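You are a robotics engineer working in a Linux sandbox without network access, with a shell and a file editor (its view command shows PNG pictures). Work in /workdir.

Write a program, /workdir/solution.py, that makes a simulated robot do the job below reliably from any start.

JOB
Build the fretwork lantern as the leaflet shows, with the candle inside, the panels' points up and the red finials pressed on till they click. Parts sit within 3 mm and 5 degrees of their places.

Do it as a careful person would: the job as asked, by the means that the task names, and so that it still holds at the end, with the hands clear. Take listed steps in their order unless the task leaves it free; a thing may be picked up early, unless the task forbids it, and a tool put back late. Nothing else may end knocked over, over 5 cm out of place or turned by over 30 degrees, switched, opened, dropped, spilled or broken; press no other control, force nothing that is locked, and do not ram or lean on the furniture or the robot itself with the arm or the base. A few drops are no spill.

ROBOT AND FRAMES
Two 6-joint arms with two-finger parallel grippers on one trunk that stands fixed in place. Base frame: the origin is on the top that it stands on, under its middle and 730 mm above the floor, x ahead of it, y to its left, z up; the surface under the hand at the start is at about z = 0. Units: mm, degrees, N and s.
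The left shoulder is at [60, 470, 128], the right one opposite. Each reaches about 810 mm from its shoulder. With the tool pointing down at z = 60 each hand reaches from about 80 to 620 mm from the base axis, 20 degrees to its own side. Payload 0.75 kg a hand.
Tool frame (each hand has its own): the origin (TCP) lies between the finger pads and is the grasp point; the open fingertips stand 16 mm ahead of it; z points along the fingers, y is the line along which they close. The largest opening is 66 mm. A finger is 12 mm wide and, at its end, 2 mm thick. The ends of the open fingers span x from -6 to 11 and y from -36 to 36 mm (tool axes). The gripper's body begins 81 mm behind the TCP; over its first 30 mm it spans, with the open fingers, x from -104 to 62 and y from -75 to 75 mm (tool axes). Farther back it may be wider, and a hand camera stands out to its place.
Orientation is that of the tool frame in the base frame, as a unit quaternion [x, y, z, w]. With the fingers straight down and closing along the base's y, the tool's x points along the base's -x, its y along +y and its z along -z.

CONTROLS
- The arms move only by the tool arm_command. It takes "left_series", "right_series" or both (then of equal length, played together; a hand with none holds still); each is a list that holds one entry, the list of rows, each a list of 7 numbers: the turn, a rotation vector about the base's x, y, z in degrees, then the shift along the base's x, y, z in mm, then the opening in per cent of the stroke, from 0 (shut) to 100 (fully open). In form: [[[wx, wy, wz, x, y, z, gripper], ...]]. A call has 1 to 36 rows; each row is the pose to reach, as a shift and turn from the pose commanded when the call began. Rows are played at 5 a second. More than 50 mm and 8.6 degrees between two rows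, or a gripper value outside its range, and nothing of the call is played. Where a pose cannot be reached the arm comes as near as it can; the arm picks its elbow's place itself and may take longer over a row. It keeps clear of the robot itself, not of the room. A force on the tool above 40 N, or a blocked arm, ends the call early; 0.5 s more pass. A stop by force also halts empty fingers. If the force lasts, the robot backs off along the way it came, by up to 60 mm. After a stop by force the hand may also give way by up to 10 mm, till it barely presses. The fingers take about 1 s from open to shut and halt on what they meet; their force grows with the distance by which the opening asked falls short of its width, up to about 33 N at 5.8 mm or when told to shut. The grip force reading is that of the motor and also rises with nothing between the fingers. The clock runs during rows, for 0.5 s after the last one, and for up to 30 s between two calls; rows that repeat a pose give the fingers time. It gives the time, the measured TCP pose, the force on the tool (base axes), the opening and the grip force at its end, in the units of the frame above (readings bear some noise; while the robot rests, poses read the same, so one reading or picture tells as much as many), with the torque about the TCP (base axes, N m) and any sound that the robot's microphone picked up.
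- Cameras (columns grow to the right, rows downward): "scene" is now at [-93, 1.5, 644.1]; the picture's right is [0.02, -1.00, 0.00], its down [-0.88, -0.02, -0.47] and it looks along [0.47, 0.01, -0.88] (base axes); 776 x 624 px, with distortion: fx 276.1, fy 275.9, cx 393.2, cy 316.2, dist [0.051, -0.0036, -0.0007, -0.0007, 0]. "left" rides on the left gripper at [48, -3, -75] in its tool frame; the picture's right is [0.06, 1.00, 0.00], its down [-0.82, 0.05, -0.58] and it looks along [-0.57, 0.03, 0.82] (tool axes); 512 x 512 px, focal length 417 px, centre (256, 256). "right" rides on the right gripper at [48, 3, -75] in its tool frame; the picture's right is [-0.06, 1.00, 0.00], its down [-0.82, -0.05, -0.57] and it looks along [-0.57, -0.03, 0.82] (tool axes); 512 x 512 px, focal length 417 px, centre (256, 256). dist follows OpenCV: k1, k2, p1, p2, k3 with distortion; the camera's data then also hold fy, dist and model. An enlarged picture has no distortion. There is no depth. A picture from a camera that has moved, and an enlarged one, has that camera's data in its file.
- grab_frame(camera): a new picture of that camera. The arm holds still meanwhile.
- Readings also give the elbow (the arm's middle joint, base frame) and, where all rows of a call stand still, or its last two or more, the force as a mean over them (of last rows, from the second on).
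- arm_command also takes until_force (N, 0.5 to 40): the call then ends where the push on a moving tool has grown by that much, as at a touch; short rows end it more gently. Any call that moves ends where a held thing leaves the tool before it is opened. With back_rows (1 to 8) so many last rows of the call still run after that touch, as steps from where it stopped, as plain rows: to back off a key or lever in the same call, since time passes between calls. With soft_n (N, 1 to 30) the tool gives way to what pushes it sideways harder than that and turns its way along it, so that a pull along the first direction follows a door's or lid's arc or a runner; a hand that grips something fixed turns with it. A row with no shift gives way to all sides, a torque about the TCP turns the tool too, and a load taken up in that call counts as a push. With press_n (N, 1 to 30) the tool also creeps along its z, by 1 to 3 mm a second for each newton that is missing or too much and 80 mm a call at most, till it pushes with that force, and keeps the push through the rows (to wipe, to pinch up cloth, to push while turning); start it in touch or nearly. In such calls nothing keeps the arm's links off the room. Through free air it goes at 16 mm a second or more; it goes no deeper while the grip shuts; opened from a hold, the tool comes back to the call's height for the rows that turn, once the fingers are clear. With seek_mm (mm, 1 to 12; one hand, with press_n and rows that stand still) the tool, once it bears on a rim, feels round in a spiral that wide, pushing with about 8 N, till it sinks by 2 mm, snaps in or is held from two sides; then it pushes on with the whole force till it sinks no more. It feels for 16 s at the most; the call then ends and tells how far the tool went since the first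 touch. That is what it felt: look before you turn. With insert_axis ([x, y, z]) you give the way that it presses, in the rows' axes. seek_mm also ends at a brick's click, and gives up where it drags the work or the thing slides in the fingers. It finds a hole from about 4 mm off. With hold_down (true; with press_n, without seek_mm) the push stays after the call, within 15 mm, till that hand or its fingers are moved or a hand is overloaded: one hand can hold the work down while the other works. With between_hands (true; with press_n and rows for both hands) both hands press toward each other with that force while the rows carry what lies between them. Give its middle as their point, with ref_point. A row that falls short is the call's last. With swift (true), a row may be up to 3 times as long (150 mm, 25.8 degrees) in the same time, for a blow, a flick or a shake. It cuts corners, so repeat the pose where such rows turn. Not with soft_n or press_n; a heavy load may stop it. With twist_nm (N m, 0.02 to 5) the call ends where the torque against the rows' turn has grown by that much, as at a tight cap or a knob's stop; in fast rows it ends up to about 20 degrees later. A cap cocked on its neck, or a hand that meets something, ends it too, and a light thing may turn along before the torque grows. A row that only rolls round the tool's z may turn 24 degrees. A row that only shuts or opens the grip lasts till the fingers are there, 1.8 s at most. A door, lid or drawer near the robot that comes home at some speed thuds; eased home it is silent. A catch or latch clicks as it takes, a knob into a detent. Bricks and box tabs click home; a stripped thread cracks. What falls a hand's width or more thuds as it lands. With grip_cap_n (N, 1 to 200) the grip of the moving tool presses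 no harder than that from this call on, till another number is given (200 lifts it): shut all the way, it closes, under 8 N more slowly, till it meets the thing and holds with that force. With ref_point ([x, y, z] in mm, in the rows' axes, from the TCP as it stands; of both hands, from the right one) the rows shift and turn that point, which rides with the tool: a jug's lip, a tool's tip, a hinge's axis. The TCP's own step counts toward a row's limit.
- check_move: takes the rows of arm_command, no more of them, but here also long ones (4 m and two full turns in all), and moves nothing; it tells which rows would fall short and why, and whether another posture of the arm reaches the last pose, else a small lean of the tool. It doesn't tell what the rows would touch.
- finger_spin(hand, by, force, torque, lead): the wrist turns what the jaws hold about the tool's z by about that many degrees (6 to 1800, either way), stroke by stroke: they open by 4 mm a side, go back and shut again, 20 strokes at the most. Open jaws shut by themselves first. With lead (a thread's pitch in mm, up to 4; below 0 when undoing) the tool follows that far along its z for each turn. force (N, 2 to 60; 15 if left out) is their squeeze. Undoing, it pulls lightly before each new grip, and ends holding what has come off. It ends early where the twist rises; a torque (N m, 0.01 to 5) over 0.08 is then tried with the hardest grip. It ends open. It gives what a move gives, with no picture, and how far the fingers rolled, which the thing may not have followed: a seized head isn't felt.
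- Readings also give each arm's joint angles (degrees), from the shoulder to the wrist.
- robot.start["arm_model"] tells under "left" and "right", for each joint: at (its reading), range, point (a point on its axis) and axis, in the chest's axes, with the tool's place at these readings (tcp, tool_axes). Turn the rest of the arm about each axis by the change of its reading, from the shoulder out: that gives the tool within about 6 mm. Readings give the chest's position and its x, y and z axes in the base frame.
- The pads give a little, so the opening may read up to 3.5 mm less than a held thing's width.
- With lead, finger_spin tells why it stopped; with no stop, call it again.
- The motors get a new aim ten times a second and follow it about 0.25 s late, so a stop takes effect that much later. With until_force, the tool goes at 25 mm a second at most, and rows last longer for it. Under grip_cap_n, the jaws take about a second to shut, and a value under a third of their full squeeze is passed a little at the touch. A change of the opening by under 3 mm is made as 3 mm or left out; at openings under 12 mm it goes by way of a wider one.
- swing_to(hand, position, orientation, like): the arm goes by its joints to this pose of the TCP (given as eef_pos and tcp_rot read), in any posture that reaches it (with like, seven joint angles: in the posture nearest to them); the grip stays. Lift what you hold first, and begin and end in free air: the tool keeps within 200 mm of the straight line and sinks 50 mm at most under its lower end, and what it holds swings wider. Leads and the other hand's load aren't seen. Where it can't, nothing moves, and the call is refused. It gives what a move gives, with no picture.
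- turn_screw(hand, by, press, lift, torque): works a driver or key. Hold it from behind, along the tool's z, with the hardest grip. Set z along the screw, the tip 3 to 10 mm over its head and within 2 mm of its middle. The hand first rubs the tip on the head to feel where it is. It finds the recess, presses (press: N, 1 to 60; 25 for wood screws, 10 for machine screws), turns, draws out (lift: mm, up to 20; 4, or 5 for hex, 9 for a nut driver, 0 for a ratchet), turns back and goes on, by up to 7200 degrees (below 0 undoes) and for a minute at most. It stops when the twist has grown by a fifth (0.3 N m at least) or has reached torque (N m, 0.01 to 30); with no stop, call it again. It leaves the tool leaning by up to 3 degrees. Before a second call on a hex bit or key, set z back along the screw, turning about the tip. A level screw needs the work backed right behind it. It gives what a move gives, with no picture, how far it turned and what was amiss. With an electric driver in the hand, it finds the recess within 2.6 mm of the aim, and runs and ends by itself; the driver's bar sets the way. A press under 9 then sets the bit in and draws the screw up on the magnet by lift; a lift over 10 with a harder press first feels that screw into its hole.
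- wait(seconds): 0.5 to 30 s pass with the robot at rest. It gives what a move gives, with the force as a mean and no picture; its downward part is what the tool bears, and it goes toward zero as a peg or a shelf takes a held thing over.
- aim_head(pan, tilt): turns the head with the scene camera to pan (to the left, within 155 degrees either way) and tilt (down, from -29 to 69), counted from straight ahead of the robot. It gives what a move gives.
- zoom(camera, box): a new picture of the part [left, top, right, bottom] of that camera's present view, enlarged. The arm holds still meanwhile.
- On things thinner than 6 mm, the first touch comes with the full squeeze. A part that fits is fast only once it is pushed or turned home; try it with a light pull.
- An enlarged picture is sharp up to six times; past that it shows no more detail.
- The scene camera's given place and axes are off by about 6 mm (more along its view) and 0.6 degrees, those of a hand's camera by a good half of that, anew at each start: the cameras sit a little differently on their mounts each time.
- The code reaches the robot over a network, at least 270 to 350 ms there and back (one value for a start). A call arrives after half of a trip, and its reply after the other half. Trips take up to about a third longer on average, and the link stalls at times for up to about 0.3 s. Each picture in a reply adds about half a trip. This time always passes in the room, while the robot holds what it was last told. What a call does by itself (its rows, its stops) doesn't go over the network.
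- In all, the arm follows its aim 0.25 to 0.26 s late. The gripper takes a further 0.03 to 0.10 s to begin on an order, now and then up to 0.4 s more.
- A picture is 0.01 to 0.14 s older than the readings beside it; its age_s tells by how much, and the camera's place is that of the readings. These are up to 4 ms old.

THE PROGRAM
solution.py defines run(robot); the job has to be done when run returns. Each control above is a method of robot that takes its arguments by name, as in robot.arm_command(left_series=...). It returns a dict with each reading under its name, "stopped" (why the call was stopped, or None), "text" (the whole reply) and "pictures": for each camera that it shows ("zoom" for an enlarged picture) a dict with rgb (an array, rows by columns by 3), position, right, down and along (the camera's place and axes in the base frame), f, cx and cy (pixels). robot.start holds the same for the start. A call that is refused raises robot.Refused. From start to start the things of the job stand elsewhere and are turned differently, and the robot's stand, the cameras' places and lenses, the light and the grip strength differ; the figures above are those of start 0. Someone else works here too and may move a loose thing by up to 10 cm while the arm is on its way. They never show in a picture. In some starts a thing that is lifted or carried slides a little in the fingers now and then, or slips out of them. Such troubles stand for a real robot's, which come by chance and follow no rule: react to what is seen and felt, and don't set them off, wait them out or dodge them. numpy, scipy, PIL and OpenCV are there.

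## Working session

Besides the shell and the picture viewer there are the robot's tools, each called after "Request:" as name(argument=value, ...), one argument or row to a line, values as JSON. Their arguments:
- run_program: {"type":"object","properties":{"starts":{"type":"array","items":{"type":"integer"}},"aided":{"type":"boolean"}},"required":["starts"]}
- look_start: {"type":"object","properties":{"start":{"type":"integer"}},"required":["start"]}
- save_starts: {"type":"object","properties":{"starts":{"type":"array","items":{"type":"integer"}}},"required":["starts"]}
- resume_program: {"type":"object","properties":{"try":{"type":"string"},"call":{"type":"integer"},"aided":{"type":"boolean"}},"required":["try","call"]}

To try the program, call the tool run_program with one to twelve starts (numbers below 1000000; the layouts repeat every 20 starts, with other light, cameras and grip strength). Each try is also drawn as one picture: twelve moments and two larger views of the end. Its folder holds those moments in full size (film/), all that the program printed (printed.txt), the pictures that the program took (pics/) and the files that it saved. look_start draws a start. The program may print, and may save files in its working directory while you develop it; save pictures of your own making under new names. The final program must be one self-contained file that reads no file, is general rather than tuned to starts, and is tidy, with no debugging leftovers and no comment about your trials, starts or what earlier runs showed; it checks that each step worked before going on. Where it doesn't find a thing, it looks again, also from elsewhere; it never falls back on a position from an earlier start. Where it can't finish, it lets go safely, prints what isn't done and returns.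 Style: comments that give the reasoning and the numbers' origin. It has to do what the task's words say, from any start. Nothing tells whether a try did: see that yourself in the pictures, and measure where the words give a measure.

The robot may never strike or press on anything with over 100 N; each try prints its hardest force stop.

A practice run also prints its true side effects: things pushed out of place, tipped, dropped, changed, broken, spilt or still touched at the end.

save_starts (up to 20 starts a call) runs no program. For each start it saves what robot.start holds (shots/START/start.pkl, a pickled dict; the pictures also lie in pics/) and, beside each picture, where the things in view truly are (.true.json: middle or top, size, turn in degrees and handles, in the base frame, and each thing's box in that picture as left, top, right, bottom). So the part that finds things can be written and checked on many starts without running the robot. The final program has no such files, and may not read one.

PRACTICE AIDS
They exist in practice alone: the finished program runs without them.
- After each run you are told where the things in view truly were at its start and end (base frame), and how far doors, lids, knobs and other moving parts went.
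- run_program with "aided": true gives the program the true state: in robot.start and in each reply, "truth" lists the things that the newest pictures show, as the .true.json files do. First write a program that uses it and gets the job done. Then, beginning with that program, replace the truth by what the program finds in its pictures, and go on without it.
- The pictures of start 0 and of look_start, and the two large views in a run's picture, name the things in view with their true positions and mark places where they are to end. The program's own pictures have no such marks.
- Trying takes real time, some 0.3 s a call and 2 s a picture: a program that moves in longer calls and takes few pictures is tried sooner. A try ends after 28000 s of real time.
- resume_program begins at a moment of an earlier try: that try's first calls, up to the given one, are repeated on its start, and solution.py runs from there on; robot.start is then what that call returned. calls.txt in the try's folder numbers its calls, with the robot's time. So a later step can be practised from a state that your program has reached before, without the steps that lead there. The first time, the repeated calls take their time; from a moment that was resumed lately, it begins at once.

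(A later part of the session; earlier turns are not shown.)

```bash
cd /workdir && cat src/e_arm.py src/f_calib.py
```

```text
# ----------------------------------------------------------------------------
# An arm. Its joints read up to five degrees off and stick within a dead band, so every move
# is worked out in joint angles, corrected for both, and only then turned into rows.
# ----------------------------------------------------------------------------
class Trouble(Exception):
    """A step that didn't work out, in words."""


def wedge(*levels):
    """A finger's piece through (z, x from, x to, y from, y to), y counted outwards from the fingertip's face."""
    return Solid([(x, y, z) for z, x0, x1, y0, y1 in levels for x in (x0, x1) for y in (y0, y1)])


# The hand in its tool frame, measured in pictures from the other hand's camera.
FINGER = [wedge((16.3, -2, 9.3, -0.3, 2.6), (-37, -23, 19.5, 2.5, 27)),
          wedge((-37, -23, 19.5, 2.5, 27), (-52, -29, 29, 3.5, 29), (-80, -20, 20, 4.5, 29))]
HAND_BODY = [box((-37, 31), (-76, 76), (-116, -78)),        # the rail
             box((20, 62), (-9, 9), (-96, -72)),            # the camera
             box((-120, -36), (-24, 24), (-144, -92)),      # a bracket on the other side
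             box((-39, 30), (-36, 36), (-228, -116))]       # the wrist
PAD = np.array([3.5, 0.0, 12.0])        # where the fingers press on what they hold


def fingers(tool, opening):
    return [(piece, tool @ np.diag([1.0, side, 1, 1]) @ frame([0, opening / 2, 0]))
            for side in (1, -1) for piece in FINGER]


class Arm:
    # Link lengths and the upper arm's crank (mm, degrees), fitted to the readings.
    UPPER, CRANK, FORE, HAND = 305.85, 11.21, 300.0, 199.7
    # Joint ranges with a margin. The waist is refused beyond -55 and 76 degrees ("would meet the
    # robot's body"), and the wrist is kept bent, away from the posture where two of its axes line up.
    LOW = np.array([-50.0, -95.0, 24.0, -150.0, 12.0, -170.0])
    HIGH = np.array([75.0, 68.0, 165.0, 150.0, 123.0, 170.0])
    STROKE = 66.0

    def __init__(self, robot, name):
        self.robot, self.name = robot, name
        self.side = 1 if name == "right" else -1
        self.shoulder = np.array([60.0, -470.0 * self.side, 128.1])
        self.errors = np.zeros(15)      # of the joints' zeros, the camera's mount and the base's place
        self._read(robot.start)
        self.mount = inv(self.forward(self.q)) @ View(robot.start["pictures"][name]).pose
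        self.aim = self.q.copy()        # the joint angles last commanded
        self.aim_known = False
        self.asked = self.STROKE        # the opening last commanded
        self.load, self.hold = None, None       # the thing in the fingers, and its pose in the tool frame
        # A joint comes to rest at its aim, plus its droop, less its dead band in the way that it went.
        # Both are learnt on the move, from these typical values on.
        self.droop = np.array([0.0, 0.7, 0.6, 0.0, 0.0, 0.0])
        self.band = np.array([0.33, 0.62, 0.5, 0.16, 0.13, 0.33])
        self.doubt = np.array([np.diag([b, 0.25 * b]) ** 2 for b in self.band])

    # -- kinematics --
    def links(self, q):
        """The elbow, the wrist and the tool's pose for true joint angles."""
        R = rot_z(self.side * q[0])
        elbow = self.shoulder + R @ rot_y(q[1] + self.CRANK)[:, 2] * self.UPPER
        R = R @ rot_y(q[1] + q[2])
        wrist = elbow + R[:, 2] * self.FORE
        R = R @ rot_z(self.side * q[3]) @ rot_y(q[4]) @ rot_z(self.side * q[5])
        return elbow, wrist, frame(wrist + R[:, 2] * self.HAND, R)

    def forward(self, q):
        return self.links(q)[2]

    def backward(self, T):
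        w = T[:3, 3] - self.HAND * T[:3, 2] - self.shoulder
        far = norm(w)
        if not 20 < far < self.UPPER + self.FORE:
            return None
        bearing = np.degrees(np.arctan2(w[1], w[0]))
        slope = np.degrees(np.arctan2(np.hypot(w[0], w[1]), w[2]))
        upper = slope - np.degrees(np.arccos((self.UPPER ** 2 + far ** 2 - self.FORE ** 2) / (2 * self.UPPER * far)))
        fore = slope + np.degrees(np.arccos((self.FORE ** 2 + far ** 2 - self.UPPER ** 2) / (2 * self.FORE * far)))
        M = (rot_z(bearing) @ rot_y(fore)).T @ T[:3, :3]
        return np.array([self.side * bearing, upper - self.CRANK, fore - upper + self.CRANK,
                         self.side * np.degrees(np.arctan2(M[1, 2], M[0, 2])),
                         np.degrees(np.arccos(np.clip(M[2, 2], -1, 1))),
                         self.side * np.degrees(np.arctan2(M[2, 1], -M[2, 0]))])

    def tool_at(self, q):
        """The tool's true pose at these readings."""
        return shifted(self.forward(q + self.errors[:6]), self.errors[12:])

    def camera_at(self, q, errors=None):
        errors = self.errors if errors is None else errors
        return shifted(self.forward(q + errors[:6]), errors[12:]) @ nudged(self.mount, errors[6:12])

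    def joints_for(self, T, margin=0.0):
        """The readings at which the tool truly is at T, or None where that is out of reach."""
        q = self.backward(shifted(T, -self.errors[12:]))
        if q is None:
            return None
        q = q - self.errors[:6]
        return q if (q > self.LOW + margin).all() and (q < self.HIGH - margin).all() else None

    @property
    def tool(self):
        return self.tool_at(self.q)

    def solids(self):
        """The hand and the forearm, as something for the other arm to keep clear of."""
        elbow, wrist, _ = self.links(self.q + self.errors[:6])
        forearm = Solid([end + corner for end in (elbow, wrist) for corner in itertools.product((-40, 40), repeat=3)])
        return [(forearm, frame())] + [(piece, self.tool) for piece in HAND_BODY] + fingers(self.tool, self.opening)

    # -- readings --
    def _read(self, reply):
        """The joints' readings are rounded to 0.1 degrees, which is a millimetre at the tool,
        so the three large joints are taken from the tool's position."""
        self.reply = reply
        q = np.delete(np.array(reply[self.name + "_joint angles"], float), 2)
        here = self.forward(q)[:3, 3]
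        J = np.array([self.forward(q + 0.1 * step)[:3, 3] - here for step in np.eye(6)[:3]]).T / 0.1
        q[:3] += np.linalg.solve(J.T @ J + np.eye(3), J.T @ (reply[self.name + "_eef_pos"] - here))
        self.q = q
        self.opening = reply[self.name + "_opening"]

    def look(self, towards=None, zoom=1.0):
        """A picture from the hand's camera; enlarged about the point towards, if zoom is over 1."""
        if zoom > 1:
            c = apply(inv(self.camera_at(self.q)), towards)
            half = 256 / zoom
            u, v = np.clip(256 + 417 * c[:2] / c[2], half, 512 - half)
            reply = self.robot.zoom(camera=self.name, box=[float(k) for k in (u - half, v - half, u + half, v + half)])
            view = View(reply["pictures"]["zoom"])
        else:
            view = View(self.robot.grab_frame(camera=self.name)["pictures"][self.name])
        view.q = self.q = self.backward(view.pose @ inv(self.mount))
        view.pose = self.camera_at(view.q)
        view.tool = self.tool_at(view.q)
        view.screens = fingers(view.tool, self.opening)
        return view

    # -- moves --
    def play(self, aims, opening=None, **how):
        """Commands these joint angles, one row each. Returns whether all rows were played."""
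        if opening is not None:
            self.asked = float(np.clip(opening, 0, self.STROKE))
        for first in range(0, len(aims), 36):
            part, start = np.array(aims[first:first + 36]), self.forward(self.aim)
            rows = [np.r_[np.roll(difference(self.forward(a), start), 3), 100 * self.asked / self.STROKE].tolist()
                    for a in part]
            self._read(self.robot.arm_command(**{self.name + "_series": [rows]}, **how))
            if self.reply["stopped"] or "out of reach" in self.reply["text"]:
                self.lose_aim()
                return False
            self.aim = part[-1].copy()
        return True

    def lose_aim(self):
        """After a stop, the command lies somewhere near the arm."""
        self.aim, self.aim_known = self.q - self.droop, False

    def fix_aim(self):
        """Rows count from a command that can't be read; swing_to, in free air, sets it to a known pose."""
        if not self.aim_known:
            aim = np.clip(self.q - self.droop, self.LOW, self.HIGH)
            T = self.forward(aim)
            try:
                self._read(self.robot.swing_to(hand=self.name, position=T[:3, 3].tolist(),
                                               orientation=Rotation.from_matrix(T[:3, :3]).as_quat().tolist(),
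                                               like=np.insert(aim, 2, 0).tolist()))
                self.aim, self.aim_known = aim, not self.reply["stopped"]
            except self.robot.Refused:
                pass

    def follow(self, path, free=True, rest=3, **how):
        """Takes the joints through the readings in path, each aim a dead band ahead of its joint.
        After some rows of rest the aims drop back to the middle of the bands, where the joints don't creep.
        A free move touches nothing, so its end tells of droop and bands."""
        before, path = self.q, np.array(path)
        busy = np.abs(path - before).max(axis=0) > 0.1 * self.band
        way, aims = np.zeros(6), []
        for q, step in zip(path, np.diff(np.vstack([before, path]), axis=0)):
            way = np.where(busy & (np.abs(step) > 1e-4), np.sign(step), way)
            aims.append(q - self.droop + way * self.band)
        played = self.play(aims + aims[-1:] * rest + [path[-1] - self.droop] * (rest > 0), **how)
        if played and free and rest:
            travel = min(np.abs(path[-1] - before).max() / 20, 1.0)
            for j in np.flatnonzero(way):       # a Kalman step for each joint that was sent somewhere
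                P = self.doubt[j] + np.diag([0.03 + 0.6 * travel, 0.01 + 0.06 * travel]) ** 2 * self.band[j] ** 2
                H = np.array([1.0, -way[j]])
                gain = P @ H / (H @ P @ H + 0.03 ** 2 + (0.12 * self.band[j]) ** 2)
                change = gain * (self.q[j] - path[-1, j])
                self.droop[j] += change[0]
                self.band[j] = np.clip(self.band[j] + change[1], 0.06, 1.2)
                self.doubt[j] = P - np.outer(gain, H @ P)
        return played

    def between(self, a, b, pace):
        """Joint angles from a to b, easing in and out, with at most pace mm a row."""
        poses = [self.forward(a + (b - a) * t) for t in np.linspace(0, 1, 9)]
        steps = np.array([difference(B, A) for A, B in zip(poses, poses[1:])])
        need = 8 * max(np.linalg.norm(steps[:, :3], axis=1).max() / pace,
                       np.linalg.norm(steps[:, 3:], axis=1).max() / 6.5)
        speed = np.r_[0.4, np.ones(max(int(np.ceil(need - 1)), 0)), 0.45, 0.15]
        return a + (b - a) * (np.cumsum(speed) / speed.sum())[:, None]

    def swing(self, q, pace=34.0, **how):
        self.fix_aim()
        return self.follow(self.between(self.q, q, pace), **how)

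    def line(self, T, pace=10.0, start=None):
        """The joint angles along the straight line to the tool pose T, at pace mm a row."""
        start = self.tool if start is None else start
        d = difference(T, start)
        n = int(max(1, np.ceil(norm(d[:3]) / pace), np.ceil(norm(d[3:]) / 5)))
        path = [self.joints_for(nudged(start, d * k / n), margin=-1.0) for k in range(1, n + 1)]
        if any(q is None for q in path):
            raise Trouble(f"the {self.name} arm can't reach that far")
        return path

    def slide(self, T, pace=10.0, **how):
        return self.follow(self.line(T, pace), **how)

    def settle(self, T, within=0.4, point=(0, 0, 0), tries=6):
        """Brings the tool to T in small steps, till the given point of it (tool frame) is that near."""
        for _ in range(tries):
            if norm(apply(self.tool, point) - apply(T, point)) < within and norm(difference(self.tool, T)[3:]) < 0.5:
                return True
            self.slide(T, pace=5.0)
        return False

    def grip(self, opening, **how):
        self.play([self.q - self.droop] * 2, opening=opening, **how)
        return self.opening


# ----------------------------------------------------------------------------
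# Calibration. Pictures of the foot from many postures give the errors of each arm's joint
# zeros, camera mount and base; those alone explain the true poses to about 0.2 mm.
# ----------------------------------------------------------------------------
class Calibration:
    # Spread of the errors: joint zeros (degrees), the mount (mm, degrees) and the base (mm).
    ARM_SIGMA = np.array([1.2, 1.2, 1.2, 3.0, 3.0, 3.0, 3.0, 3.0, 3.0, 0.35, 0.35, 0.35, 4.0, 4.0, 0.7])
    # What the model leaves unexplained in one picture (mm, degrees).
    REST = np.diag([0.18, 0.18, 0.18, 0.06, 0.06, 0.06]) ** 2
    SIGHT = np.diag([0.15, 0.15, 0.3, 0.2, 0.2, 0.08]) ** 2     # and what a fit of the foot typically leaves open

    def __init__(self, arms):
        self.arms = list(arms)
        self.sigma = np.tile(self.ARM_SIGMA, len(self.arms))
        self.state = np.zeros(len(self.sigma))      # the arms' errors, then six for each place of the foot
        self.covariance = np.diag(self.sigma ** 2)
        self.places = []
        self.sights = []

    def new_place(self, guess, shift, turn):
        """The foot lies flat on the table, somewhere near guess."""
        sigma = [shift, shift, 0.3, 0.05, 0.05, turn]
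        self.places.append(guess)
        self.sigma, self.state = np.r_[self.sigma, sigma], np.r_[self.state, np.zeros(6)]
        grown = np.diag(self.sigma ** 2)
        grown[:-6, :-6] = self.covariance
        self.covariance = grown

    @property
    def foot(self):
        return nudged(self.places[-1], self.state[-6:])

    def _columns(self, arm, place):
        return np.r_[15 * self.arms.index(arm) + np.arange(15), 15 * len(self.arms) + 6 * place + np.arange(6)]

    def _miss(self, arm, q, seen, place):
        """How far a sight of the foot (its pose in the camera's frame) is from the foot, and the Jacobian."""
        columns = self._columns(arm, place)

        def miss(x):
            return difference(arm.camera_at(q, x[:15]) @ seen, nudged(self.places[place], x[15:]))

        here = miss(self.state[columns])
        J = np.zeros((6, len(self.state)))
        J[:, columns] = np.array([miss(self.state[columns] + 0.01 * step) - here for step in np.eye(21)]).T / 0.01
        return here, J

    def jacobian(self, arm, q):
        return self._miss(arm, q, inv(arm.camera_at(q)) @ self.foot, len(self.places) - 1)[1]

    def observe(self, arm, view, others):
        """Fits the foot in a picture from the arm's camera and learns from it. Returns whether it was found."""
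        J = self.jacobian(arm, view.q)
        spread = J @ self.covariance @ J.T * 1.5 + 16 * self.REST
        guesses = [self.foot]
        if np.trace(spread[:2, :2]) > 60:       # too vague for the edges alone: begin where the foot's colour is
            gain = spread[:, :2] @ np.linalg.inv(spread[:2, :2] + 30 * np.eye(2))
            search = Search(view, [])
            shifts = [difference(T, self.foot)[:2] for T in search.proposals(FOOT, FOOT.rests[0], search.likeness(FOOT))]
            guesses += [nudged(self.foot, gain @ d) for d in shifts if d @ np.linalg.solve(spread[:2, :2], d) < 20]
            spread = spread - gain @ spread[:2]
        fit = max((fit_pose([view], FOOT.shape, guess, spread, others, tries=2500) for guess in guesses),
                  key=lambda fit: fit.merit)
        fit = fit_pose([view], FOOT.shape, fit.pose, [2, 2, 2, 1, 1, 1], others, tries=300)
        if fit.support < 0.8 or fit.count < 90:
            return False
        self.sights.append((arm, view.q, inv(view.pose) @ fit.pose, len(self.places) - 1,
                            np.linalg.inv(fit.covariance + self.REST)))
        for _ in range(2):
            H = np.diag(self.sigma ** -2.0)
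            g = H @ self.state
            for *sight, weight in self.sights:
                miss, J = self._miss(*sight)
                weight = weight / (1 + miss @ weight @ miss / 30)       # a wrong fit mustn't spoil the rest
                H, g = H + J.T @ weight @ J, g + J.T @ weight @ miss
            self.covariance = np.linalg.inv(H)
            self.state = self.state - self.covariance @ g
        for k, each in enumerate(self.arms):
            each.errors = self.state[15 * k:15 * k + 15]
        return True

    def postures(self, arm, count):
        """Reachable postures from which the camera has the foot in the part of its picture above the fingers."""
        rng, found = np.random.default_rng(len(self.sights)), []
        for _ in range(60 * count):
            R = pointing(rng.uniform(-180, 180), rng.uniform(-25, 45), rng.uniform(-25, 25))
            sight = unit([rng.uniform(-0.15, 0.15), -0.3, 1.0]) * rng.uniform(230, 360)
            q = arm.joints_for(frame(apply(self.foot, [0, 0, FOOT_TOP]) - R @ apply(arm.mount, sight), R), margin=3)
            if q is not None:
                found.append(q)
        return found[:count]

    def worth(self, arm, q):
        """What a picture from this posture would tell, in nats."""
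        J = self.jacobian(arm, q)
        return 0.5 * np.linalg.slogdet(np.eye(6) + np.linalg.solve(self.REST + self.SIGHT, J @ self.covariance @ J.T))[1]
```

```bash
cd /workdir && cat src/g_survey.py src/h_plan.py
```

```text
# ----------------------------------------------------------------------------
# Finding things anywhere on the table: colour proposes, and the fit of the edges decides.
# ----------------------------------------------------------------------------
TABLE_X, TABLE_Y = (-170.0, 620.0), (-500.0, 500.0)     # all that either arm can reach, and a little more


def table_grid(step):
    x, y = np.meshgrid(np.arange(*TABLE_X, step), np.arange(*TABLE_Y, step), indexing="ij")
    return np.stack([x, y, np.zeros_like(x)], axis=-1)


def table_colour(view):
    """The table is the greenest large thing in any picture of it."""
    pixels = view.smooth[::6, ::6].reshape(-1, 3)
    green = pixels[:, 1] / (pixels[:, 0] + pixels[:, 2] + 30)
    return np.median(pixels[green >= np.percentile(green, 70)], axis=0)


def overview(robot):
    """One sharp picture of the whole table, pieced together from enlargements of the head's view."""
    whole = robot.grab_frame(camera="scene")["pictures"]["scene"]
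    plain = View(whole)
    corners = np.array(list(itertools.product(TABLE_X, TABLE_Y, (0, 60))))
    uv = np.clip(plain.project(corners), 0, plain.size)
    low, high = uv.min(axis=0), uv.max(axis=0)
    scale = 1050 / plain.f                              # about 1.5 pixels a millimetre
    size = np.round((high - low) * scale).astype(int)
    centre = (plain.centre + 0.5 - low) * scale
    canvas = np.zeros((size[1], size[0], 3), np.uint8)
    # The boxes are given in the distorted picture, where the table looks up to 6 % larger.
    low, high = (np.clip(plain.centre + (k - plain.centre) * 1.06, 0, plain.size) for k in (low, high))
    cell, tint = (high - low) / (3, 2), None
    for i, j in ((1, 0), (1, 1), (0, 0), (0, 1), (2, 0), (2, 1))[::-1]:
        crop = np.clip([low + cell * (i - 0.04, j - 0.04), low + cell * (i + 1.04, j + 1.04)], 0, plain.size)
        tile = View(robot.zoom(camera="scene", box=crop.ravel().tolist())["pictures"]["zoom"])
        tint = table_colour(tile) if tint is None else tint
        even = np.clip(tile.rgb * (tint / table_colour(tile)), 0, 255).astype(np.uint8)     # each has its own exposure
        k = 1050 / tile.f
        cv2.warpAffine(even, np.c_[k * np.eye(2), centre - 0.5 - k * tile.centre], tuple(size), canvas,
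                       cv2.INTER_CUBIC, cv2.BORDER_TRANSPARENT)
    return View({**whole, "rgb": canvas, "f": 1050.0, "cx": centre[0], "cy": centre[1]})


def sample(image, uv):
    """The image's values at these pixels; zero outside it."""
    u, v = np.round(uv[..., 0]).astype(int), np.round(uv[..., 1]).astype(int)
    inside = (u >= 0) & (u < image.shape[1]) & (v >= 0) & (v < image.shape[0])
    return image[v * inside, u * inside] * inside


class Search:
    """Looks for parts in one picture."""

    def __init__(self, view, solids):
        self.view, self.solids = view, []
        red, green, blue = cv2.split(np.log((view.smooth + 8) / (table_colour(view) + 8)).astype(np.float32))
        self.tone = np.dstack([red - green, blue - green, red])
        self.open = np.ones(view.rgb.shape[:2], np.uint8)       # where nothing known is seen
        self.explain(solids)

    def explain(self, solids):
        self.solids += solids
        for solid, T in solids:
            corners = apply(T, solid.corners)
            if (apply(inv(self.view.pose), corners)[:, 2] > 5).all():
                cv2.fillConvexPoly(self.open, cv2.convexHull(np.round(self.view.project(corners)).astype(np.int32)), 0)

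    def likeness(self, kind):
        spread = np.float32([0.08, 0.1, 0.45]) + np.float32([0.12, 0.12, 0]) * np.abs(kind.tone)
        return np.exp(-0.5 * (((self.tone - kind.tone) / spread) ** 2).sum(axis=2))

    def proposals(self, kind, rest, likeness):
        """Poses of a part, resting as rest, at which the points of its core show its colour."""
        core = apply(rest.pose, kind.core)
        middle = core.mean(axis=0) * (1, 1, 0)
        grid = table_grid(4.0).reshape(-1, 3)
        near = cv2.dilate((likeness > 0.4).astype(np.uint8), np.ones((7, 7)))
        grid = grid[np.mean([sample(near, self.view.project(grid + p - middle)) for p in core], axis=0) > 0.15]
        if not len(grid):
            return
        marks = np.array([sample(likeness, self.view.project(grid[:, None] + (core - middle) @ rot_z(yaw).T)).mean(1)
                          for yaw in rest.yaws])
        for _ in range(kind.count * (2 + len(rest.yaws))):
            k, i = np.unravel_index(marks.argmax(), marks.shape)
            if marks[k, i] < 0.3:
                return
            yield frame(grid[i], rot_z(rest.yaws[k])) @ shifted(rest.pose, -middle)
            marks[k, lengths(grid - grid[i]) < 18] = 0

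    def refine(self, kind, rest, guess):
        rack = [(rest.rack, guess)] if rest.rack else []
        return fit_pose([self.view], kind.shape, guess, rest.sigma, self.solids + rack, tries=500)

    def is_free(self, kind, T):
        core = apply(T, kind.core)
        return all((solid.distance(apply(inv(P), core)) < 0).mean() < 0.15 for solid, P in self.solids)

    def find(self, kind, count, rests):
        """The pose and the rest of up to count parts of this kind. Each one found hides what is behind it."""
        likeness, found = self.likeness(kind), []
        for least in (0.85, 0.7):
            if len(found) == count:
                break
            unexplained = np.where(self.open, likeness, np.float32(0.25))
            fits = [(self.refine(kind, rest, guess), rest)
                    for rest in rests for guess in self.proposals(kind, rest, unexplained)]
            for fit, rest in sorted(fits, key=lambda pair: -pair[0].merit):
                uv = self.view.project(apply(fit.pose, kind.core))
                shown = sample(self.open, uv) > 0
                if (len(found) < count and fit.support > least and shown.mean() > 0.35
                        and sample(likeness, uv[shown]).mean() > 0.3 and self.is_free(kind, fit.pose)):
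                    found.append((fit.pose, rest))
                    self.explain(kind.shape.placed(fit.pose))
        return found


def find_leaflet(view):
    """The leaflet is the one large white thing on the table: a card 430 wide that leans back from its lower edge."""
    white = ((view.smooth / table_colour(view)).min(axis=2) > 1.22).astype(np.uint8)
    white = cv2.morphologyEx(white, cv2.MORPH_OPEN, np.ones((4, 4)))
    _, labels, stats, middles = cv2.connectedComponentsWithStats(cv2.morphologyEx(white, cv2.MORPH_CLOSE, np.ones((25, 25))))
    on_table = np.abs(view.on_level(middles[1:], 0.0)[:, 1]) < TABLE_Y[1]
    if not on_table.any() or stats[1:, cv2.CC_STAT_AREA][on_table].max() < 8000:
        return []
    chosen = 1 + np.argmax(stats[1:, cv2.CC_STAT_AREA] * on_table)
    hull = view.on_level(cv2.convexHull(cv2.findNonZero((labels == chosen).astype(np.uint8)))[:, 0], 0.0)
    hull = cv2.approxPolyDP(hull[:, None, :2].astype(np.float32), 6.0, True)[:, 0]
    a, b = min(((a, b) for a, b in zip(hull, np.roll(hull, 1, axis=0)) if norm(a - b) > 0.4 * lengths(hull - a).max()),
               key=lambda side: norm(side[0] + side[1]))
    along = unit(a - b) * np.sign(a[1] - b[1])
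    T = frame([*a, 0], rot_z(np.degrees(np.arctan2(-along[0], along[1]))))
    reach = (hull[hull[:, 0] < max(a[0], b[0]) + 40] - a) @ along
    return [(Solid([(x, y, z) for x, z in ((-8, 0), (110, 285), (280, 0)) for y in (reach.min() - 8, reach.max() + 8)]), T)]


# ----------------------------------------------------------------------------
# Planning: which arm takes a part and how, and by what way it gets there.
# ----------------------------------------------------------------------------
class Thing:
    """A part of the kit. Once built in, it moves with the foot: seat is its pose in the foot's frame,
    and place is what that should be."""

    def __init__(self, kind, pose, rest):
        self.kind, self.pose, self.rest = kind, pose, rest
        self.seat = self.place = None

    def solids(self):
        return self.kind.shape.placed(self.pose)


FINGER_POINTS = np.vstack([piece.surface(step) for piece, step in zip(FINGER, (4.0, 8.0))])
BODY_POINTS = np.vstack([piece.surface(11.0) for piece in HAND_BODY])
# The head's mast, which leans back, and the arms' own bases with their plates.
STAND = [(Solid(np.vstack([ring(46, 0), ring(34, 60), ring(25, 450, (-110, 0))])), frame())] + [
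    (Solid(np.vstack([ring(r, z) for r, z in profile])), frame([60, y, 0]))
    for y in (470, -470) for profile in (((118, 0), (118, 14)), ((80, 0), (80, 80), (60, 170)))]


class Room:
    """Tells how much room an arm has, with its fingers at some opening and maybe a part in them."""

    def __init__(self, arm, solids, opening, load=None, hold=None):
        self.arm = arm
        self.planes = [np.c_[s.planes[:, :3] @ T[:3, :3].T, s.planes[:, 3] - s.planes[:, :3] @ T[:3, :3].T @ T[:3, 3]]
                       for s, T in solids]
        corners = [apply(T, s.corners) for s, T in solids]
        self.low, self.high = np.array([c.min(axis=0) for c in corners]), np.array([c.max(axis=0) for c in corners])
        finger = FINGER_POINTS + (0, opening / 2, 0)
        self.points = np.vstack([finger, finger * (1, -1, 1), BODY_POINTS])
        # The fingertips are known best; farther up the hand, up to 6 mm are kept in reserve.
        self.reserve = np.clip((10 - self.points[:, 2]) / 15, 0, 6)
        if load is not None:
            self.points = np.vstack([self.points, apply(hold, load.cloud)])
            self.reserve = np.r_[self.reserve, np.zeros(len(load.cloud))]
        self.reserve = np.r_[self.reserve, np.full(8, 45.0)]        # the forearm's half thickness

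    def at(self, q, enough):
        """The least gap at these readings; any gap over enough counts as enough."""
        elbow, wrist, tool = self.arm.links(q + self.arm.errors[:6])
        points = np.vstack([apply(tool, self.points), np.linspace(wrist, 0.6 * elbow + 0.4 * wrist, 8)])
        points += self.arm.errors[12:]
        gap = min(enough, (points[:, 2] - self.reserve).min())
        low, high = points - (self.reserve + enough)[:, None], points + (self.reserve + enough)[:, None]
        for k in np.flatnonzero(((self.low < high.max(axis=0)) & (self.high > low.min(axis=0))).all(axis=1)):
            near = ((low < self.high[k]) & (high > self.low[k])).all(axis=1)
            if near.any():
                planes = self.planes[k]
                gap = min(gap, ((points[near] @ planes[:, :3].T + planes[:, 3]).max(axis=1) - self.reserve[near]).min())
        return gap

    def along(self, T, way, enough):
        """The least gap as the tool moves from T by way; below zero where that is out of reach."""
        path = [self.arm.joints_for(shifted(T, way * t), margin=1.0) for t in np.linspace(1, 0, 2 + int(norm(way) / 12))]
        return -99.0 if any(q is None for q in path) else min(self.at(q, enough) for q in path)

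    def way_up(self, q, margin):
        """Joint angles straight up from q, to where the arm has margin to spare."""
        path, T = [q], self.arm.tool_at(q)
        least = min(self.at(q, margin), 3.0) - 1.0
        while (gap := self.at(path[-1], margin)) < margin:
            path.append(self.arm.joints_for(shifted(T, 10.0 * len(path) * UP), margin=-1.0))
            if path[-1] is None or gap < least:
                return None
        return path

    def is_clear(self, a, b, margin):
        steps = int(np.abs(b - a) @ SWEEP / max(margin, 12)) + 2
        order = sorted(np.linspace(0, 1, steps + 1)[1:-1], key=lambda t: abs(t - 0.5) * 7 % 1)
        return all(self.at(a + (b - a) * t, margin) >= 0.9 * margin for t in order)

    def vias(self, a, b, margin):
        """Postures to pass on the way from a to b: the shortest way through a web of random ones."""
        if self.is_clear(a, b, margin):
            return [a, b]
        rng = np.random.default_rng(0)
        drawn = a + (b - a) * rng.uniform(-0.1, 1.1, (90, 1)).clip(0, 1) + rng.normal(size=(90, 6)) * (9, 10, 12, 0, 10, 0)
        drawn = np.clip(drawn - np.outer(rng.uniform(0, 1, 90), (0, 18, 0, 0, 0, 0)), Arm.LOW + 1, Arm.HIGH - 1)
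        nodes = np.array([a, b] + [q for q in drawn if self.at(q, margin + 5) >= margin + 5])
        cost = lengths((nodes[:, None] - nodes[None]) * SWEEP) + 60.0
        checked = set()
        for _ in range(150):
            distance, before = dijkstra(cost, indices=1, return_predecessors=True)
            if not np.isfinite(distance[0]):
                break
            way = [0]
            while way[-1] != 1:
                way.append(before[way[-1]])
            for i, j in zip(way, way[1:]):
                if (i, j) not in checked and not self.is_clear(nodes[i], nodes[j], margin):
                    cost[i, j] = cost[j, i] = np.inf
                    break
                checked.add((i, j))
            else:
                return list(nodes[way])
        return None

    def route(self, q):
        """Rows of joint angles from where the arm is to q: up, across and down, with as much room as can be had."""
        for margin in (24.0, 14.0, 7.0):
            up, down = self.way_up(self.arm.q, margin), self.way_up(q, margin)
            vias = self.vias(up[-1], down[-1], margin) if up and down else None
            if vias:
                across = [row for a, b in zip(vias, vias[1:]) for row in self.arm.between(a, b, pace=1.4 * margin + 2)]
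                return up[1:] + across + down[-2::-1]
        raise Trouble(f"the {self.arm.name} arm has no free way there")


SWEEP = np.array([8.0, 9.0, 7.5, 3.5, 4.5, 2.0])        # mm that the hand sweeps for a degree of each joint, at most


def strain(q):
    """A price on postures near the joints' limits, where the arm is stretched or clumsy."""
    over = [q[0] - 68, 48 - q[2], abs(q[3]) - 80, 30 - q[4], q[4] - 112, abs(q[5]) - 140]
    return float((np.maximum(over, 0) / (6, 14, 50, 12, 10, 25)) @ np.maximum(over, 0) / 12)


def grasp_pose(hold, lean):
    """The tool's pose in a part's frame. A leaning fingertip is raised so that its corner goes no lower."""
    bearing, point = hold
    R, a = pointing(bearing, lean), np.radians(lean)
    return frame(np.add(point, (4.0 * np.cos(a) + 5.5 * abs(np.sin(a))) * UP) - R @ PAD, R)


class Plan:
    """Which arm takes a part, the tool's pose in the part's frame, and the part's pose before and after."""
    LEANS = (0, 10, -10, 20, -20, 30, -30, 38, -38, 45, 51, 56)
    BACK_OFF = 45.0     # the hand looks at a part from this far back, and leaves it that way

    def __init__(self, arm, grasp, source, goal, cost):
        self.arm, self.grasp, self.source, self.goal, self.cost = arm, grasp, source, goal, cost


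def open_for(kind):
    return kind.width + 14.0


def best_station(room, poses, grasp, rise, limit):
    """Of a part's poses, the one at which this grasp comes cheapest, and its price.
    The hand must have room to move along its fingers, and straight up by rise."""
    priced = []
    for P in poses:
        ends = [room.arm.joints_for(shifted(P @ grasp, h * UP), margin=2.0) for h in (0, rise)]
        if ends[0] is not None and ends[1] is not None:
            priced.append((max(strain(q) for q in ends) + (ends[0][3] / 150) ** 2 + (ends[0][5] / 250) ** 2, P, ends[0]))
    best = (limit, None)
    for price, P, q in sorted(priced, key=lambda entry: entry[0]):
        if price >= best[0]:
            break
        T = P @ grasp
        gap = room.at(q, 8.0)
        if gap > 0.3:
            gap = min(room.along(T, -Plan.BACK_OFF * T[:3, 2], 8.0), room.along(T, rise * UP, 8.0))
        if gap > 0.3 and price + (8.0 - gap) / 3 < best[0]:
            best = (price + (8.0 - gap) / 3, P)
    return best


def turned(kind, poses):
    return [P @ frame(R=rot_z(a)) for P in poses for a in kind.turns]


def make_plan(arms, solids, kind, sources, lift, goals, rise, leans=Plan.LEANS):
    """The cheapest way to take a part at one of sources, lift it, and lower it from rise to one of goals."""
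    best = Plan(None, None, None, None, 99.0)
    sources, goals = turned(kind, sources), turned(kind, goals)
    rooms = [Room(arm, solids(arm), open_for(kind)) for arm in arms]
    for lean, room, hold in itertools.product(leans, rooms, kind.holds):
        grasp, price = grasp_pose(hold, lean), (lean / 22) ** 2
        there, goal = best_station(room, goals, grasp, rise, best.cost - price)
        if goal is not None:
            here, source = best_station(room, sources, grasp, lift, best.cost - price - there)
            if source is not None:
                best = Plan(room.arm, grasp, source, goal, price + here + there)
    return best if best.arm else None
```

```bash
cd /workdir && cat src/i_cell.py src/j_job.py dev/common.py dev/t_foot.py dev/build.py
```

```text
# ----------------------------------------------------------------------------
# The work table: what stands on it, and the moves that every step is made of.
# ----------------------------------------------------------------------------
class Table:
    def __init__(self, robot):
        self.robot = robot
        self.arms = [Arm(robot, "left"), Arm(robot, "right")]
        self.calibration = Calibration(self.arms)
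        self.things, self.fixed = [], list(STAND)
        self.foot = None
        self.head_error = np.zeros(3)       # where the head's camera puts things, less where they are

    # -- what is where --
    def solids(self, arm=None, but=()):
        """All that is in an arm's way, or that may hide something from it."""
        held = [each.load for each in self.arms]
        out = self.fixed + [s for thing in self.things if thing not in but and thing not in held for s in thing.solids()]
        return out + [s for other in self.arms if arm not in (None, other) for s in other.solids()]

    def loose(self, kind):
        return [thing for thing in self.things if thing.kind is kind and thing.seat is None]

    def built(self, kind=None):
        return [thing for thing in self.things if kind in (None, thing.kind) and thing.seat is not None]

    def put(self, thing, pose):
        thing.pose = pose
        if thing is self.foot:
            for part in self.built():
                part.pose = pose @ part.seat
        elif thing.seat is not None:
            thing.seat = inv(self.foot.pose) @ pose

    def refit(self, view, thing, sigma, least=0.7, guesses=None):
        """Brings a thing's pose up to date from a picture, if that shows enough of it."""
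        others = self.solids(but=[thing])
        fit = max((fit_pose([view], thing.kind.shape, guess, sigma, others, tries=700 if sigma[0] < 3 else 2500)
                   for guess in guesses or [thing.pose]), key=lambda fit: fit.merit)
        found = fit.support >= least and fit.count >= 25
        if found:
            self.put(thing, fit.pose)
        return found

    # -- the head's view --
    def head_view(self):
        for arm in self.arms:
            self.park(arm)
        view = overview(self.robot)
        view.pose = shifted(view.pose, -self.head_error)
        return view

    def survey(self):
        """Finds the kit as it is laid out, and the racks, the roof's rest and the leaflet round it."""
        self.robot.aim_head(pan=0, tilt=62)
        view = self.head_view()
        leaflet = find_leaflet(view)
        search = Search(view, leaflet)
        for kind in (POST, PANEL, FOOT, ROOF, COWL, CUP, CANDLE, FINIAL):       # the tall ones hide the others
            self.things += [Thing(kind, *found) for found in search.find(kind, kind.count, kind.rests[:1])]
        self.fixed += leaflet + [(thing.rest.rack, upright(thing.pose)) for thing in self.things if thing.rest.rack]
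        self.foot = next(iter(self.loose(FOOT)), None)

    # -- moves --
    def room(self, arm, but=()):
        return Room(arm, self.solids(arm, but), max(arm.opening, arm.asked), arm.load and arm.load.kind, arm.hold)

    def check(self, arm, played):
        if not played:
            raise Trouble(f"the {arm.name} arm was stopped: {arm.reply['stopped'] or 'out of reach'}")

    def go(self, arm, q, opening=None):
        arm.fix_aim()
        if opening is not None:
            arm.asked = opening
        self.check(arm, arm.follow(self.room(arm).route(q)))

    def park(self, arm):
        """Beside its own base, the arm is out of the other's way and of the head's view."""
        q = arm.joints_for(frame([250, -430 * arm.side, 260], pointing(0)))
        if np.abs(q - arm.q).max() > 8:
            self.go(arm, q)

    def use(self, arm):
        for other in self.arms:
            if other is not arm:
                self.park(other)

    def reach(self, arm, T):
        q = arm.joints_for(T)
        if q is None:
            raise Trouble(f"the {arm.name} arm can't reach that far")
        return q

    # -- calibration --
    def calibrate(self, arm, enough):
        """Looks at the foot from one posture after another, each the most telling, till none tells enough."""
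        cal, misses = self.calibration, 0
        self.use(arm)
        for _ in range(10):
            room, solids = self.room(arm), self.solids(but=[self.foot])
            marks = apply(cal.foot, [(*c, FOOT_TOP) for c in CORNERS + square(62)])
            choice = [q for q in cal.postures(arm, 70) if room.at(q, 45.0) >= 45.0
                      and hidden(arm.camera_at(q)[:3, 3], marks, solids, 3.0).sum() < 2][:35]
            if not choice or misses > 2:
                break
            q = max(choice, key=lambda q: cal.worth(arm, q) - np.abs(q - arm.q).max() / 150)
            if cal.worth(arm, q) < enough:
                break
            self.go(arm, q)
            misses += not cal.observe(arm, arm.look(), solids)
            self.put(self.foot, cal.foot)

    # -- taking and leaving --
    def see(self, arm, towards=None, zoom=1.0):
        """A picture from the hand, and from it the pose of what the hand holds."""
        view = arm.look(towards, zoom)
        if arm.load:
            shape, others = arm.load.kind.shape, self.solids()
            for sigma in ([1.2, 1.2, 1.2, 1.2, 1.2, 1.2], [5, 5, 5, 6, 6, 6]):
                fit = fit_pose([view], shape, view.tool @ arm.hold, sigma, others, tries=700 if sigma[0] < 3 else 4000)
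                if fit.support > 0.65:
                    break
            else:
                raise Trouble(f"the {arm.load.kind.name} isn't in the fingers as it should be")
            arm.load.pose, arm.hold = fit.pose, inv(view.tool) @ fit.pose
            view.screens = view.screens + [(solid, T) for solid, T in arm.load.solids()]
        return view

    def vantage(self, arm, T, margin):
        """The nearest pose back along the fingers from T where the hand has this margin."""
        room = self.room(arm)
        for back in np.arange(Plan.BACK_OFF, 140, 10):
            for up in (0, 15):
                q = arm.joints_for(shifted(T, up * UP - back * T[:3, 2]))
                if q is not None and room.at(q, margin) >= margin:
                    return q
        return self.reach(arm, shifted(T, -Plan.BACK_OFF * T[:3, 2]))

    def take(self, thing, plan, lift):
        """Looks at the thing from close by, grips it and lifts it."""
        arm, kind = plan.arm, thing.kind
        turn = inv(thing.pose) @ plan.source
        self.use(arm)
        arm.asked = open_for(kind)
        self.go(arm, self.vantage(arm, plan.source @ plan.grasp, 12.0))
        if not self.refit(arm.look(), thing, [5, 5, 2.5, thing.rest.sigma[3], thing.rest.sigma[4], 0.1 if kind.round else 2]):
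            raise Trouble(f"the {kind.name} isn't where it was")
        T = thing.pose @ turn @ plan.grasp
        self.check(arm, arm.slide(shifted(T, -25 * T[:3, 2]), pace=8))
        self.check(arm, arm.slide(T, pace=6))
        arm.settle(T, within=1.0, tries=2)
        hold = inv(arm.tool) @ thing.pose @ turn
        if not -4.5 < arm.grip(0.0) - kind.width < 1.5:
            raise Trouble(f"the fingers didn't close on the {kind.name}")
        hold[1, 3] = inv(plan.grasp)[1, 3]          # the fingers centre what they close on
        arm.load, arm.hold, thing.seat = thing, hold, None
        self.check(arm, arm.slide(shifted(arm.tool, lift * UP), pace=4, free=False))
        self.see(arm)

    def leave(self, arm):
        """Opens the fingers and draws them back. The thing is taken to stay where the hand had it."""
        thing = arm.load
        thing.pose = arm.tool @ arm.hold
        arm.load = arm.hold = None
        arm.grip(open_for(thing.kind))
        self.check(arm, arm.slide(shifted(arm.tool, -Plan.BACK_OFF * arm.tool[:3, 2]), pace=8, free=False))
        return thing


# ----------------------------------------------------------------------------
# The job.
# ----------------------------------------------------------------------------
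class Job(Table):
    GUIDES = {CANDLE: CUP, PANEL: POST, ROOF: POST, FINIAL: ROOF, COWL: ROOF}       # what each kind goes into
    HOVER = 6.0

    def guides(self, kind, place):
        return [g for g in self.built(self.GUIDES.get(kind, FOOT)) if norm(g.place[:2, 3] - place[:2, 3]) < 70]

    def mouth(self, kind, place):
        """A part's pose as it first touches its place, allowing for how the parts that guide it really stand."""
        T, guides = shifted(place, kind.entry * UP), self.guides(kind, place)
        if guides:
            points = np.array([[*(g.place if g.kind is POST else T)[:2, 3], T[2, 3]] for g in guides])
            moved = np.array([apply(g.seat @ inv(g.place), p) - p for g, p in zip(guides, points)])
            arms = points - T[:3, 3]
            turn = np.cross(arms, moved)[:, 2].sum() / ((arms ** 2).sum() + 1.0)
            T = nudged(T, np.r_[moved.mean(axis=0)[:2], 0, 0, 0, np.degrees(turn)])
        return self.foot.pose @ T

    def watch(self, arm, place):
        """One picture tells how the hand holds its part, and how the lantern stands."""
        view = self.see(arm)
        self.refit(view, self.foot, [1.0, 1.0, 0.15, 0.05, 0.05, 0.7], least=0.6)
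        return view

    def fit_in(self, arm, place, turn):
        """Lowers the held part into its place. The arm lands within about half a millimetre of its aim, which
        is all the play there is, so it touches down lightly, looks, and tries again with the miss taken out."""
        thing, kind, bias = arm.load, arm.load.kind, np.zeros(3)

        def tool_for(P, up):
            return shifted(P @ turn, up * UP + bias) @ inv(arm.hold)

        view = self.watch(arm, place)
        for guide in self.guides(kind, place):
            self.refit(view, guide, [0.4, 0.4, 0.2, 0.6, 0.6, 0.1 if guide.kind.round else 1.0])
        for attempt in range(12):
            self.check(arm, arm.slide(tool_for(self.mouth(kind, place), self.HOVER), pace=4))
            self.check(arm, arm.slide(tool_for(self.mouth(kind, place), -4.5), pace=1.5, free=False))
            self.watch(arm, place)
            point = [0, 0, -TENON if kind is POST else 0]
            miss = apply(thing.pose, point) - apply(self.mouth(kind, place), point)
            log(kind.name, 'try', attempt, 'miss', miss, 'turn', difference(thing.pose, self.mouth(kind, place) @ turn)[3:], 'F', arm.reply[arm.name + '_wrist_force'])
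            if miss[2] < -2.0:
                break
            bias[:2] -= 0.6 * np.clip(miss[:2], -2.5, 2.5)
            self.check(arm, arm.slide(shifted(arm.tool, self.HOVER * UP), pace=3, free=False))
        else:
            raise Trouble(f"the {kind.name} won't go into its place")
        bias[:] = 0
        for push in (3.0, 7.0, 12.0):
            self.check(arm, arm.slide(tool_for(self.foot.pose @ place, -push), pace=3, free=False))
            self.watch(arm, place)
            d = difference(thing.pose, self.foot.pose @ place @ turn)
            log(kind.name, 'push', push, d, 'F', arm.reply[arm.name + '_wrist_force'])
            if d[2] < 0.9:
                break

    def install(self, kind, place):
        rise = kind.entry + (PIN if kind is PANEL else 0) + 12
        options = []
        for thing in self.loose(kind):
            lift = 28 if thing.rest.rack else 12
            plan = make_plan(self.arms, lambda arm: self.solids(but=[thing]), kind, [thing.pose], lift,
                             [self.foot.pose @ place], rise)
            if plan:
                options.append((plan.cost, thing, plan, lift))
        if not options:
            raise Trouble(f"neither arm can bring a {kind.name} to its place")
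        _, thing, plan, lift = min(options, key=lambda option: option[0])
        arm, turn = plan.arm, inv(self.foot.pose @ place) @ plan.goal
        log(kind.name, 'plan', arm.name, round(plan.cost, 1), 'lean', round(180 - tilt_of(plan.grasp)), brief(thing.pose), brief(plan.goal))
        self.take(thing, plan, lift)
        log('hold', difference(arm.hold, inv(plan.grasp)), arm.opening)
        self.go(arm, self.reach(arm, shifted(self.mouth(kind, place) @ turn, 10 * UP) @ inv(arm.hold)))
        self.fit_in(arm, place, turn)
        self.leave(arm)
        thing.place, thing.pose = place, thing.pose @ inv(turn)
        thing.seat = inv(self.foot.pose) @ thing.pose
        view = self.watch(arm, place)
        found = self.refit(view, thing, [1, 1, 1, 1, 1, 0.1 if kind.round else 1])
        log(kind.name, 'left at', found, difference(thing.seat, place))
# ---- development helpers ----
import pickle,time,sys,os
np.set_printoptions(precision=2,suppress=True,linewidth=200)
class Counted:
    def __init__(s,robot,n=0): s.__dict__.update(r=robot,n=n,start=robot.start,Refused=robot.Refused,clock=0.)
    def __getattr__(s,k):
        def call(**a):
            s.n+=1; r=getattr(s.r,k)(**a); s.clock=r.get('clock',s.clock)
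            odd=[l for l in r['text'].split('\n') if not l.startswith(('left_','right_','chest','head','clock','left joints allow','right joints allow'))] if k not in('zoom','grab_frame') else []
            if odd or r['stopped']: log('   !',k,r['stopped'],odd)
            s.last=r
            return r
        return call
ROBOT=[None]
def log(*a):
    with open('log.txt','a') as f: print('%d %.0f'%(ROBOT[0].n,ROBOT[0].clock),*a,file=f)
class Pk(pickle.Pickler):
    def persistent_id(s,o):
        if isinstance(o,Counted): return 'robot'
        if isinstance(o,Kind): return o.name
        if isinstance(o,Rest): return [(k.name,i) for k in KIT for i,r in enumerate(k.rests) if r is o][0]
        if isinstance(o,type) and o.__name__ in globals() and globals()[o.__name__] is o: return '#'+o.__name__
class Un(pickle.Unpickler):
    def persistent_load(s,i):
        K={k.name:k for k in KIT}
        return ROBOT[0] if i=='robot' else K[i[0]].rests[i[1]] if isinstance(i,tuple) else globals()[i[1:]] if i[0]=='#' else K[i]
def checkpoint(job,name):
    with open('cp_%s.pkl'%name,'wb') as f: Pk(f).dump((ROBOT[0].n,job))
    log('checkpoint',name)
def begin(robot,cls):
    ROBOT[0]=Counted(robot)
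    if robot.start['clock']>0:
        n,job=Un(open(open('/workdir/dev/resume.txt').read().strip(),'rb')).load(); ROBOT[0].n=n
        return job
    return cls(ROBOT[0])
def brief(T): return np.r_[T[:3,3],to_rotvec(T[:3,:3])].round(1).tolist()
_overview=overview
def overview(robot):
    v=_overview(robot); pickle.dump(dict(rgb=cv2.imencode('.png',v.rgb)[1],position=v.pose[:3,3],right=v.pose[:3,0],down=v.pose[:3,1],along=v.pose[:3,2],f=v.f,cx=v.centre[0]+.5,cy=v.centre[1]+.5),open('ov%d.pkl'%ROBOT[0].n,'wb')); return v
_fit_pose=fit_pose
FITS=[]
_look=Arm.look
def _lk(self,*a,**k):
    v=_look(self,*a,**k); v.n=ROBOT[0].n; return v
Arm.look=_lk
def fit_pose(views,shape,guess,sigma,others=(),tries=1500):
    f=_fit_pose(views,shape,guess,sigma,others,tries); v=views[0]
    if hasattr(v,'n'):
        name=next((k.name for k in KIT if k.shape is shape),'?')
        m=Matches(v,shape,f.pose,others,np.eye(6)*1e-3)
        if m.count:
            if not hasattr(v,'drawn'): v.drawn=cv2.resize(v.rgb,None,fx=1.5,fy=1.5,interpolation=cv2.INTER_CUBIC)
            hit=((np.abs(m.offset)<2*np.hypot(.55,.1*m.scale)[:,None])&(m.strength>.25)).any(axis=1)
            for u,h in zip(m.uv,hit): cv2.circle(v.drawn,tuple(int(x) for x in np.round(((u+.5)*1.5-.5)*16)),16,(0,255,255) if h else (255,0,255),-1,cv2.LINE_AA,4)
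            os.makedirs('fit',exist_ok=True); cv2.imwrite('fit/%04d.jpg'%v.n,v.drawn[...,::-1])
        with open('fits.txt','a') as o: print(v.n,name,'%.2f %d'%(f.support,f.count),'moved',difference(f.pose,guess),'sd',f.sigma,file=o)
    return f
def run(robot):
    job=begin(robot,Job); L,R=job.arms
    if not job.things:
        job.survey(); log(len(job.things))
        job.calibration.new_place(frame(job.foot.pose[:3,3]*(1,1,0),rot_z(yaw_of(job.foot.pose))),8,1.5); seen=job.foot.pose[:3,3]
        job.calibrate(R,1.); job.calibrate(L,1.); log(L.errors,R.errors)
        job.head_error=seen-job.foot.pose[:3,3]
        for t in job.things:
            if t is not job.foot: t.pose=shifted(t.pose,-job.head_error); t.pose[2,3]=t.pose[2,3] if t.kind is ROOF else t.rest.pose[2,3]
        job.fixed=STAND+[(s,shifted(T,-job.head_error)) for s,T in job.fixed[len(STAND):]]
        goal=frame([255,62,0],rot_z(30))
        plan=make_plan(job.arms,lambda arm:job.solids(but=[job.foot]),FOOT,[job.foot.pose],12,[goal],12); log(plan.arm.name,plan.cost,brief(plan.grasp))
        arm=plan.arm
        job.take(job.foot,plan,12)
        arm.slide(shifted(plan.goal,10*UP)@inv(arm.hold),pace=8)
        arm.slide(shifted(plan.goal,-2*UP)@inv(arm.hold),pace=3,free=False); job.leave(arm)
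        job.refit(arm.look(),job.foot,[3,3,1,.5,.5,2]); log(brief(job.foot.pose))
        job.put(job.foot,frame(job.foot.pose[:3,3]*(1,1,0),rot_z(yaw_of(job.foot.pose))))
        job.calibration.new_place(job.foot.pose,3,1); job.calibrate(L,1.); job.calibrate(R,1.); log(brief(job.foot.pose))
        checkpoint(job,'foot')
    for kind in KIT[1:5]:
        for k,place in enumerate(kind.seats):
            if not any(norm(t.place-place)<1e-6 for t in job.built(kind)):
                job.install(kind,place); checkpoint(job,kind.name+str(k))
"""build.py [tail...]: solution.py = src/*.py (+ a development tail)"""
import glob,sys
text=''.join(open(f).read() for f in sorted(glob.glob('/workdir/src/*.py')))
for t in sys.argv[1:]:
    text+='\n\n'+open(t).read()
open('/workdir/solution.py','w').write(text)
compile(text,'solution.py','exec')
print(len(text.split('\n')),'lines')
```

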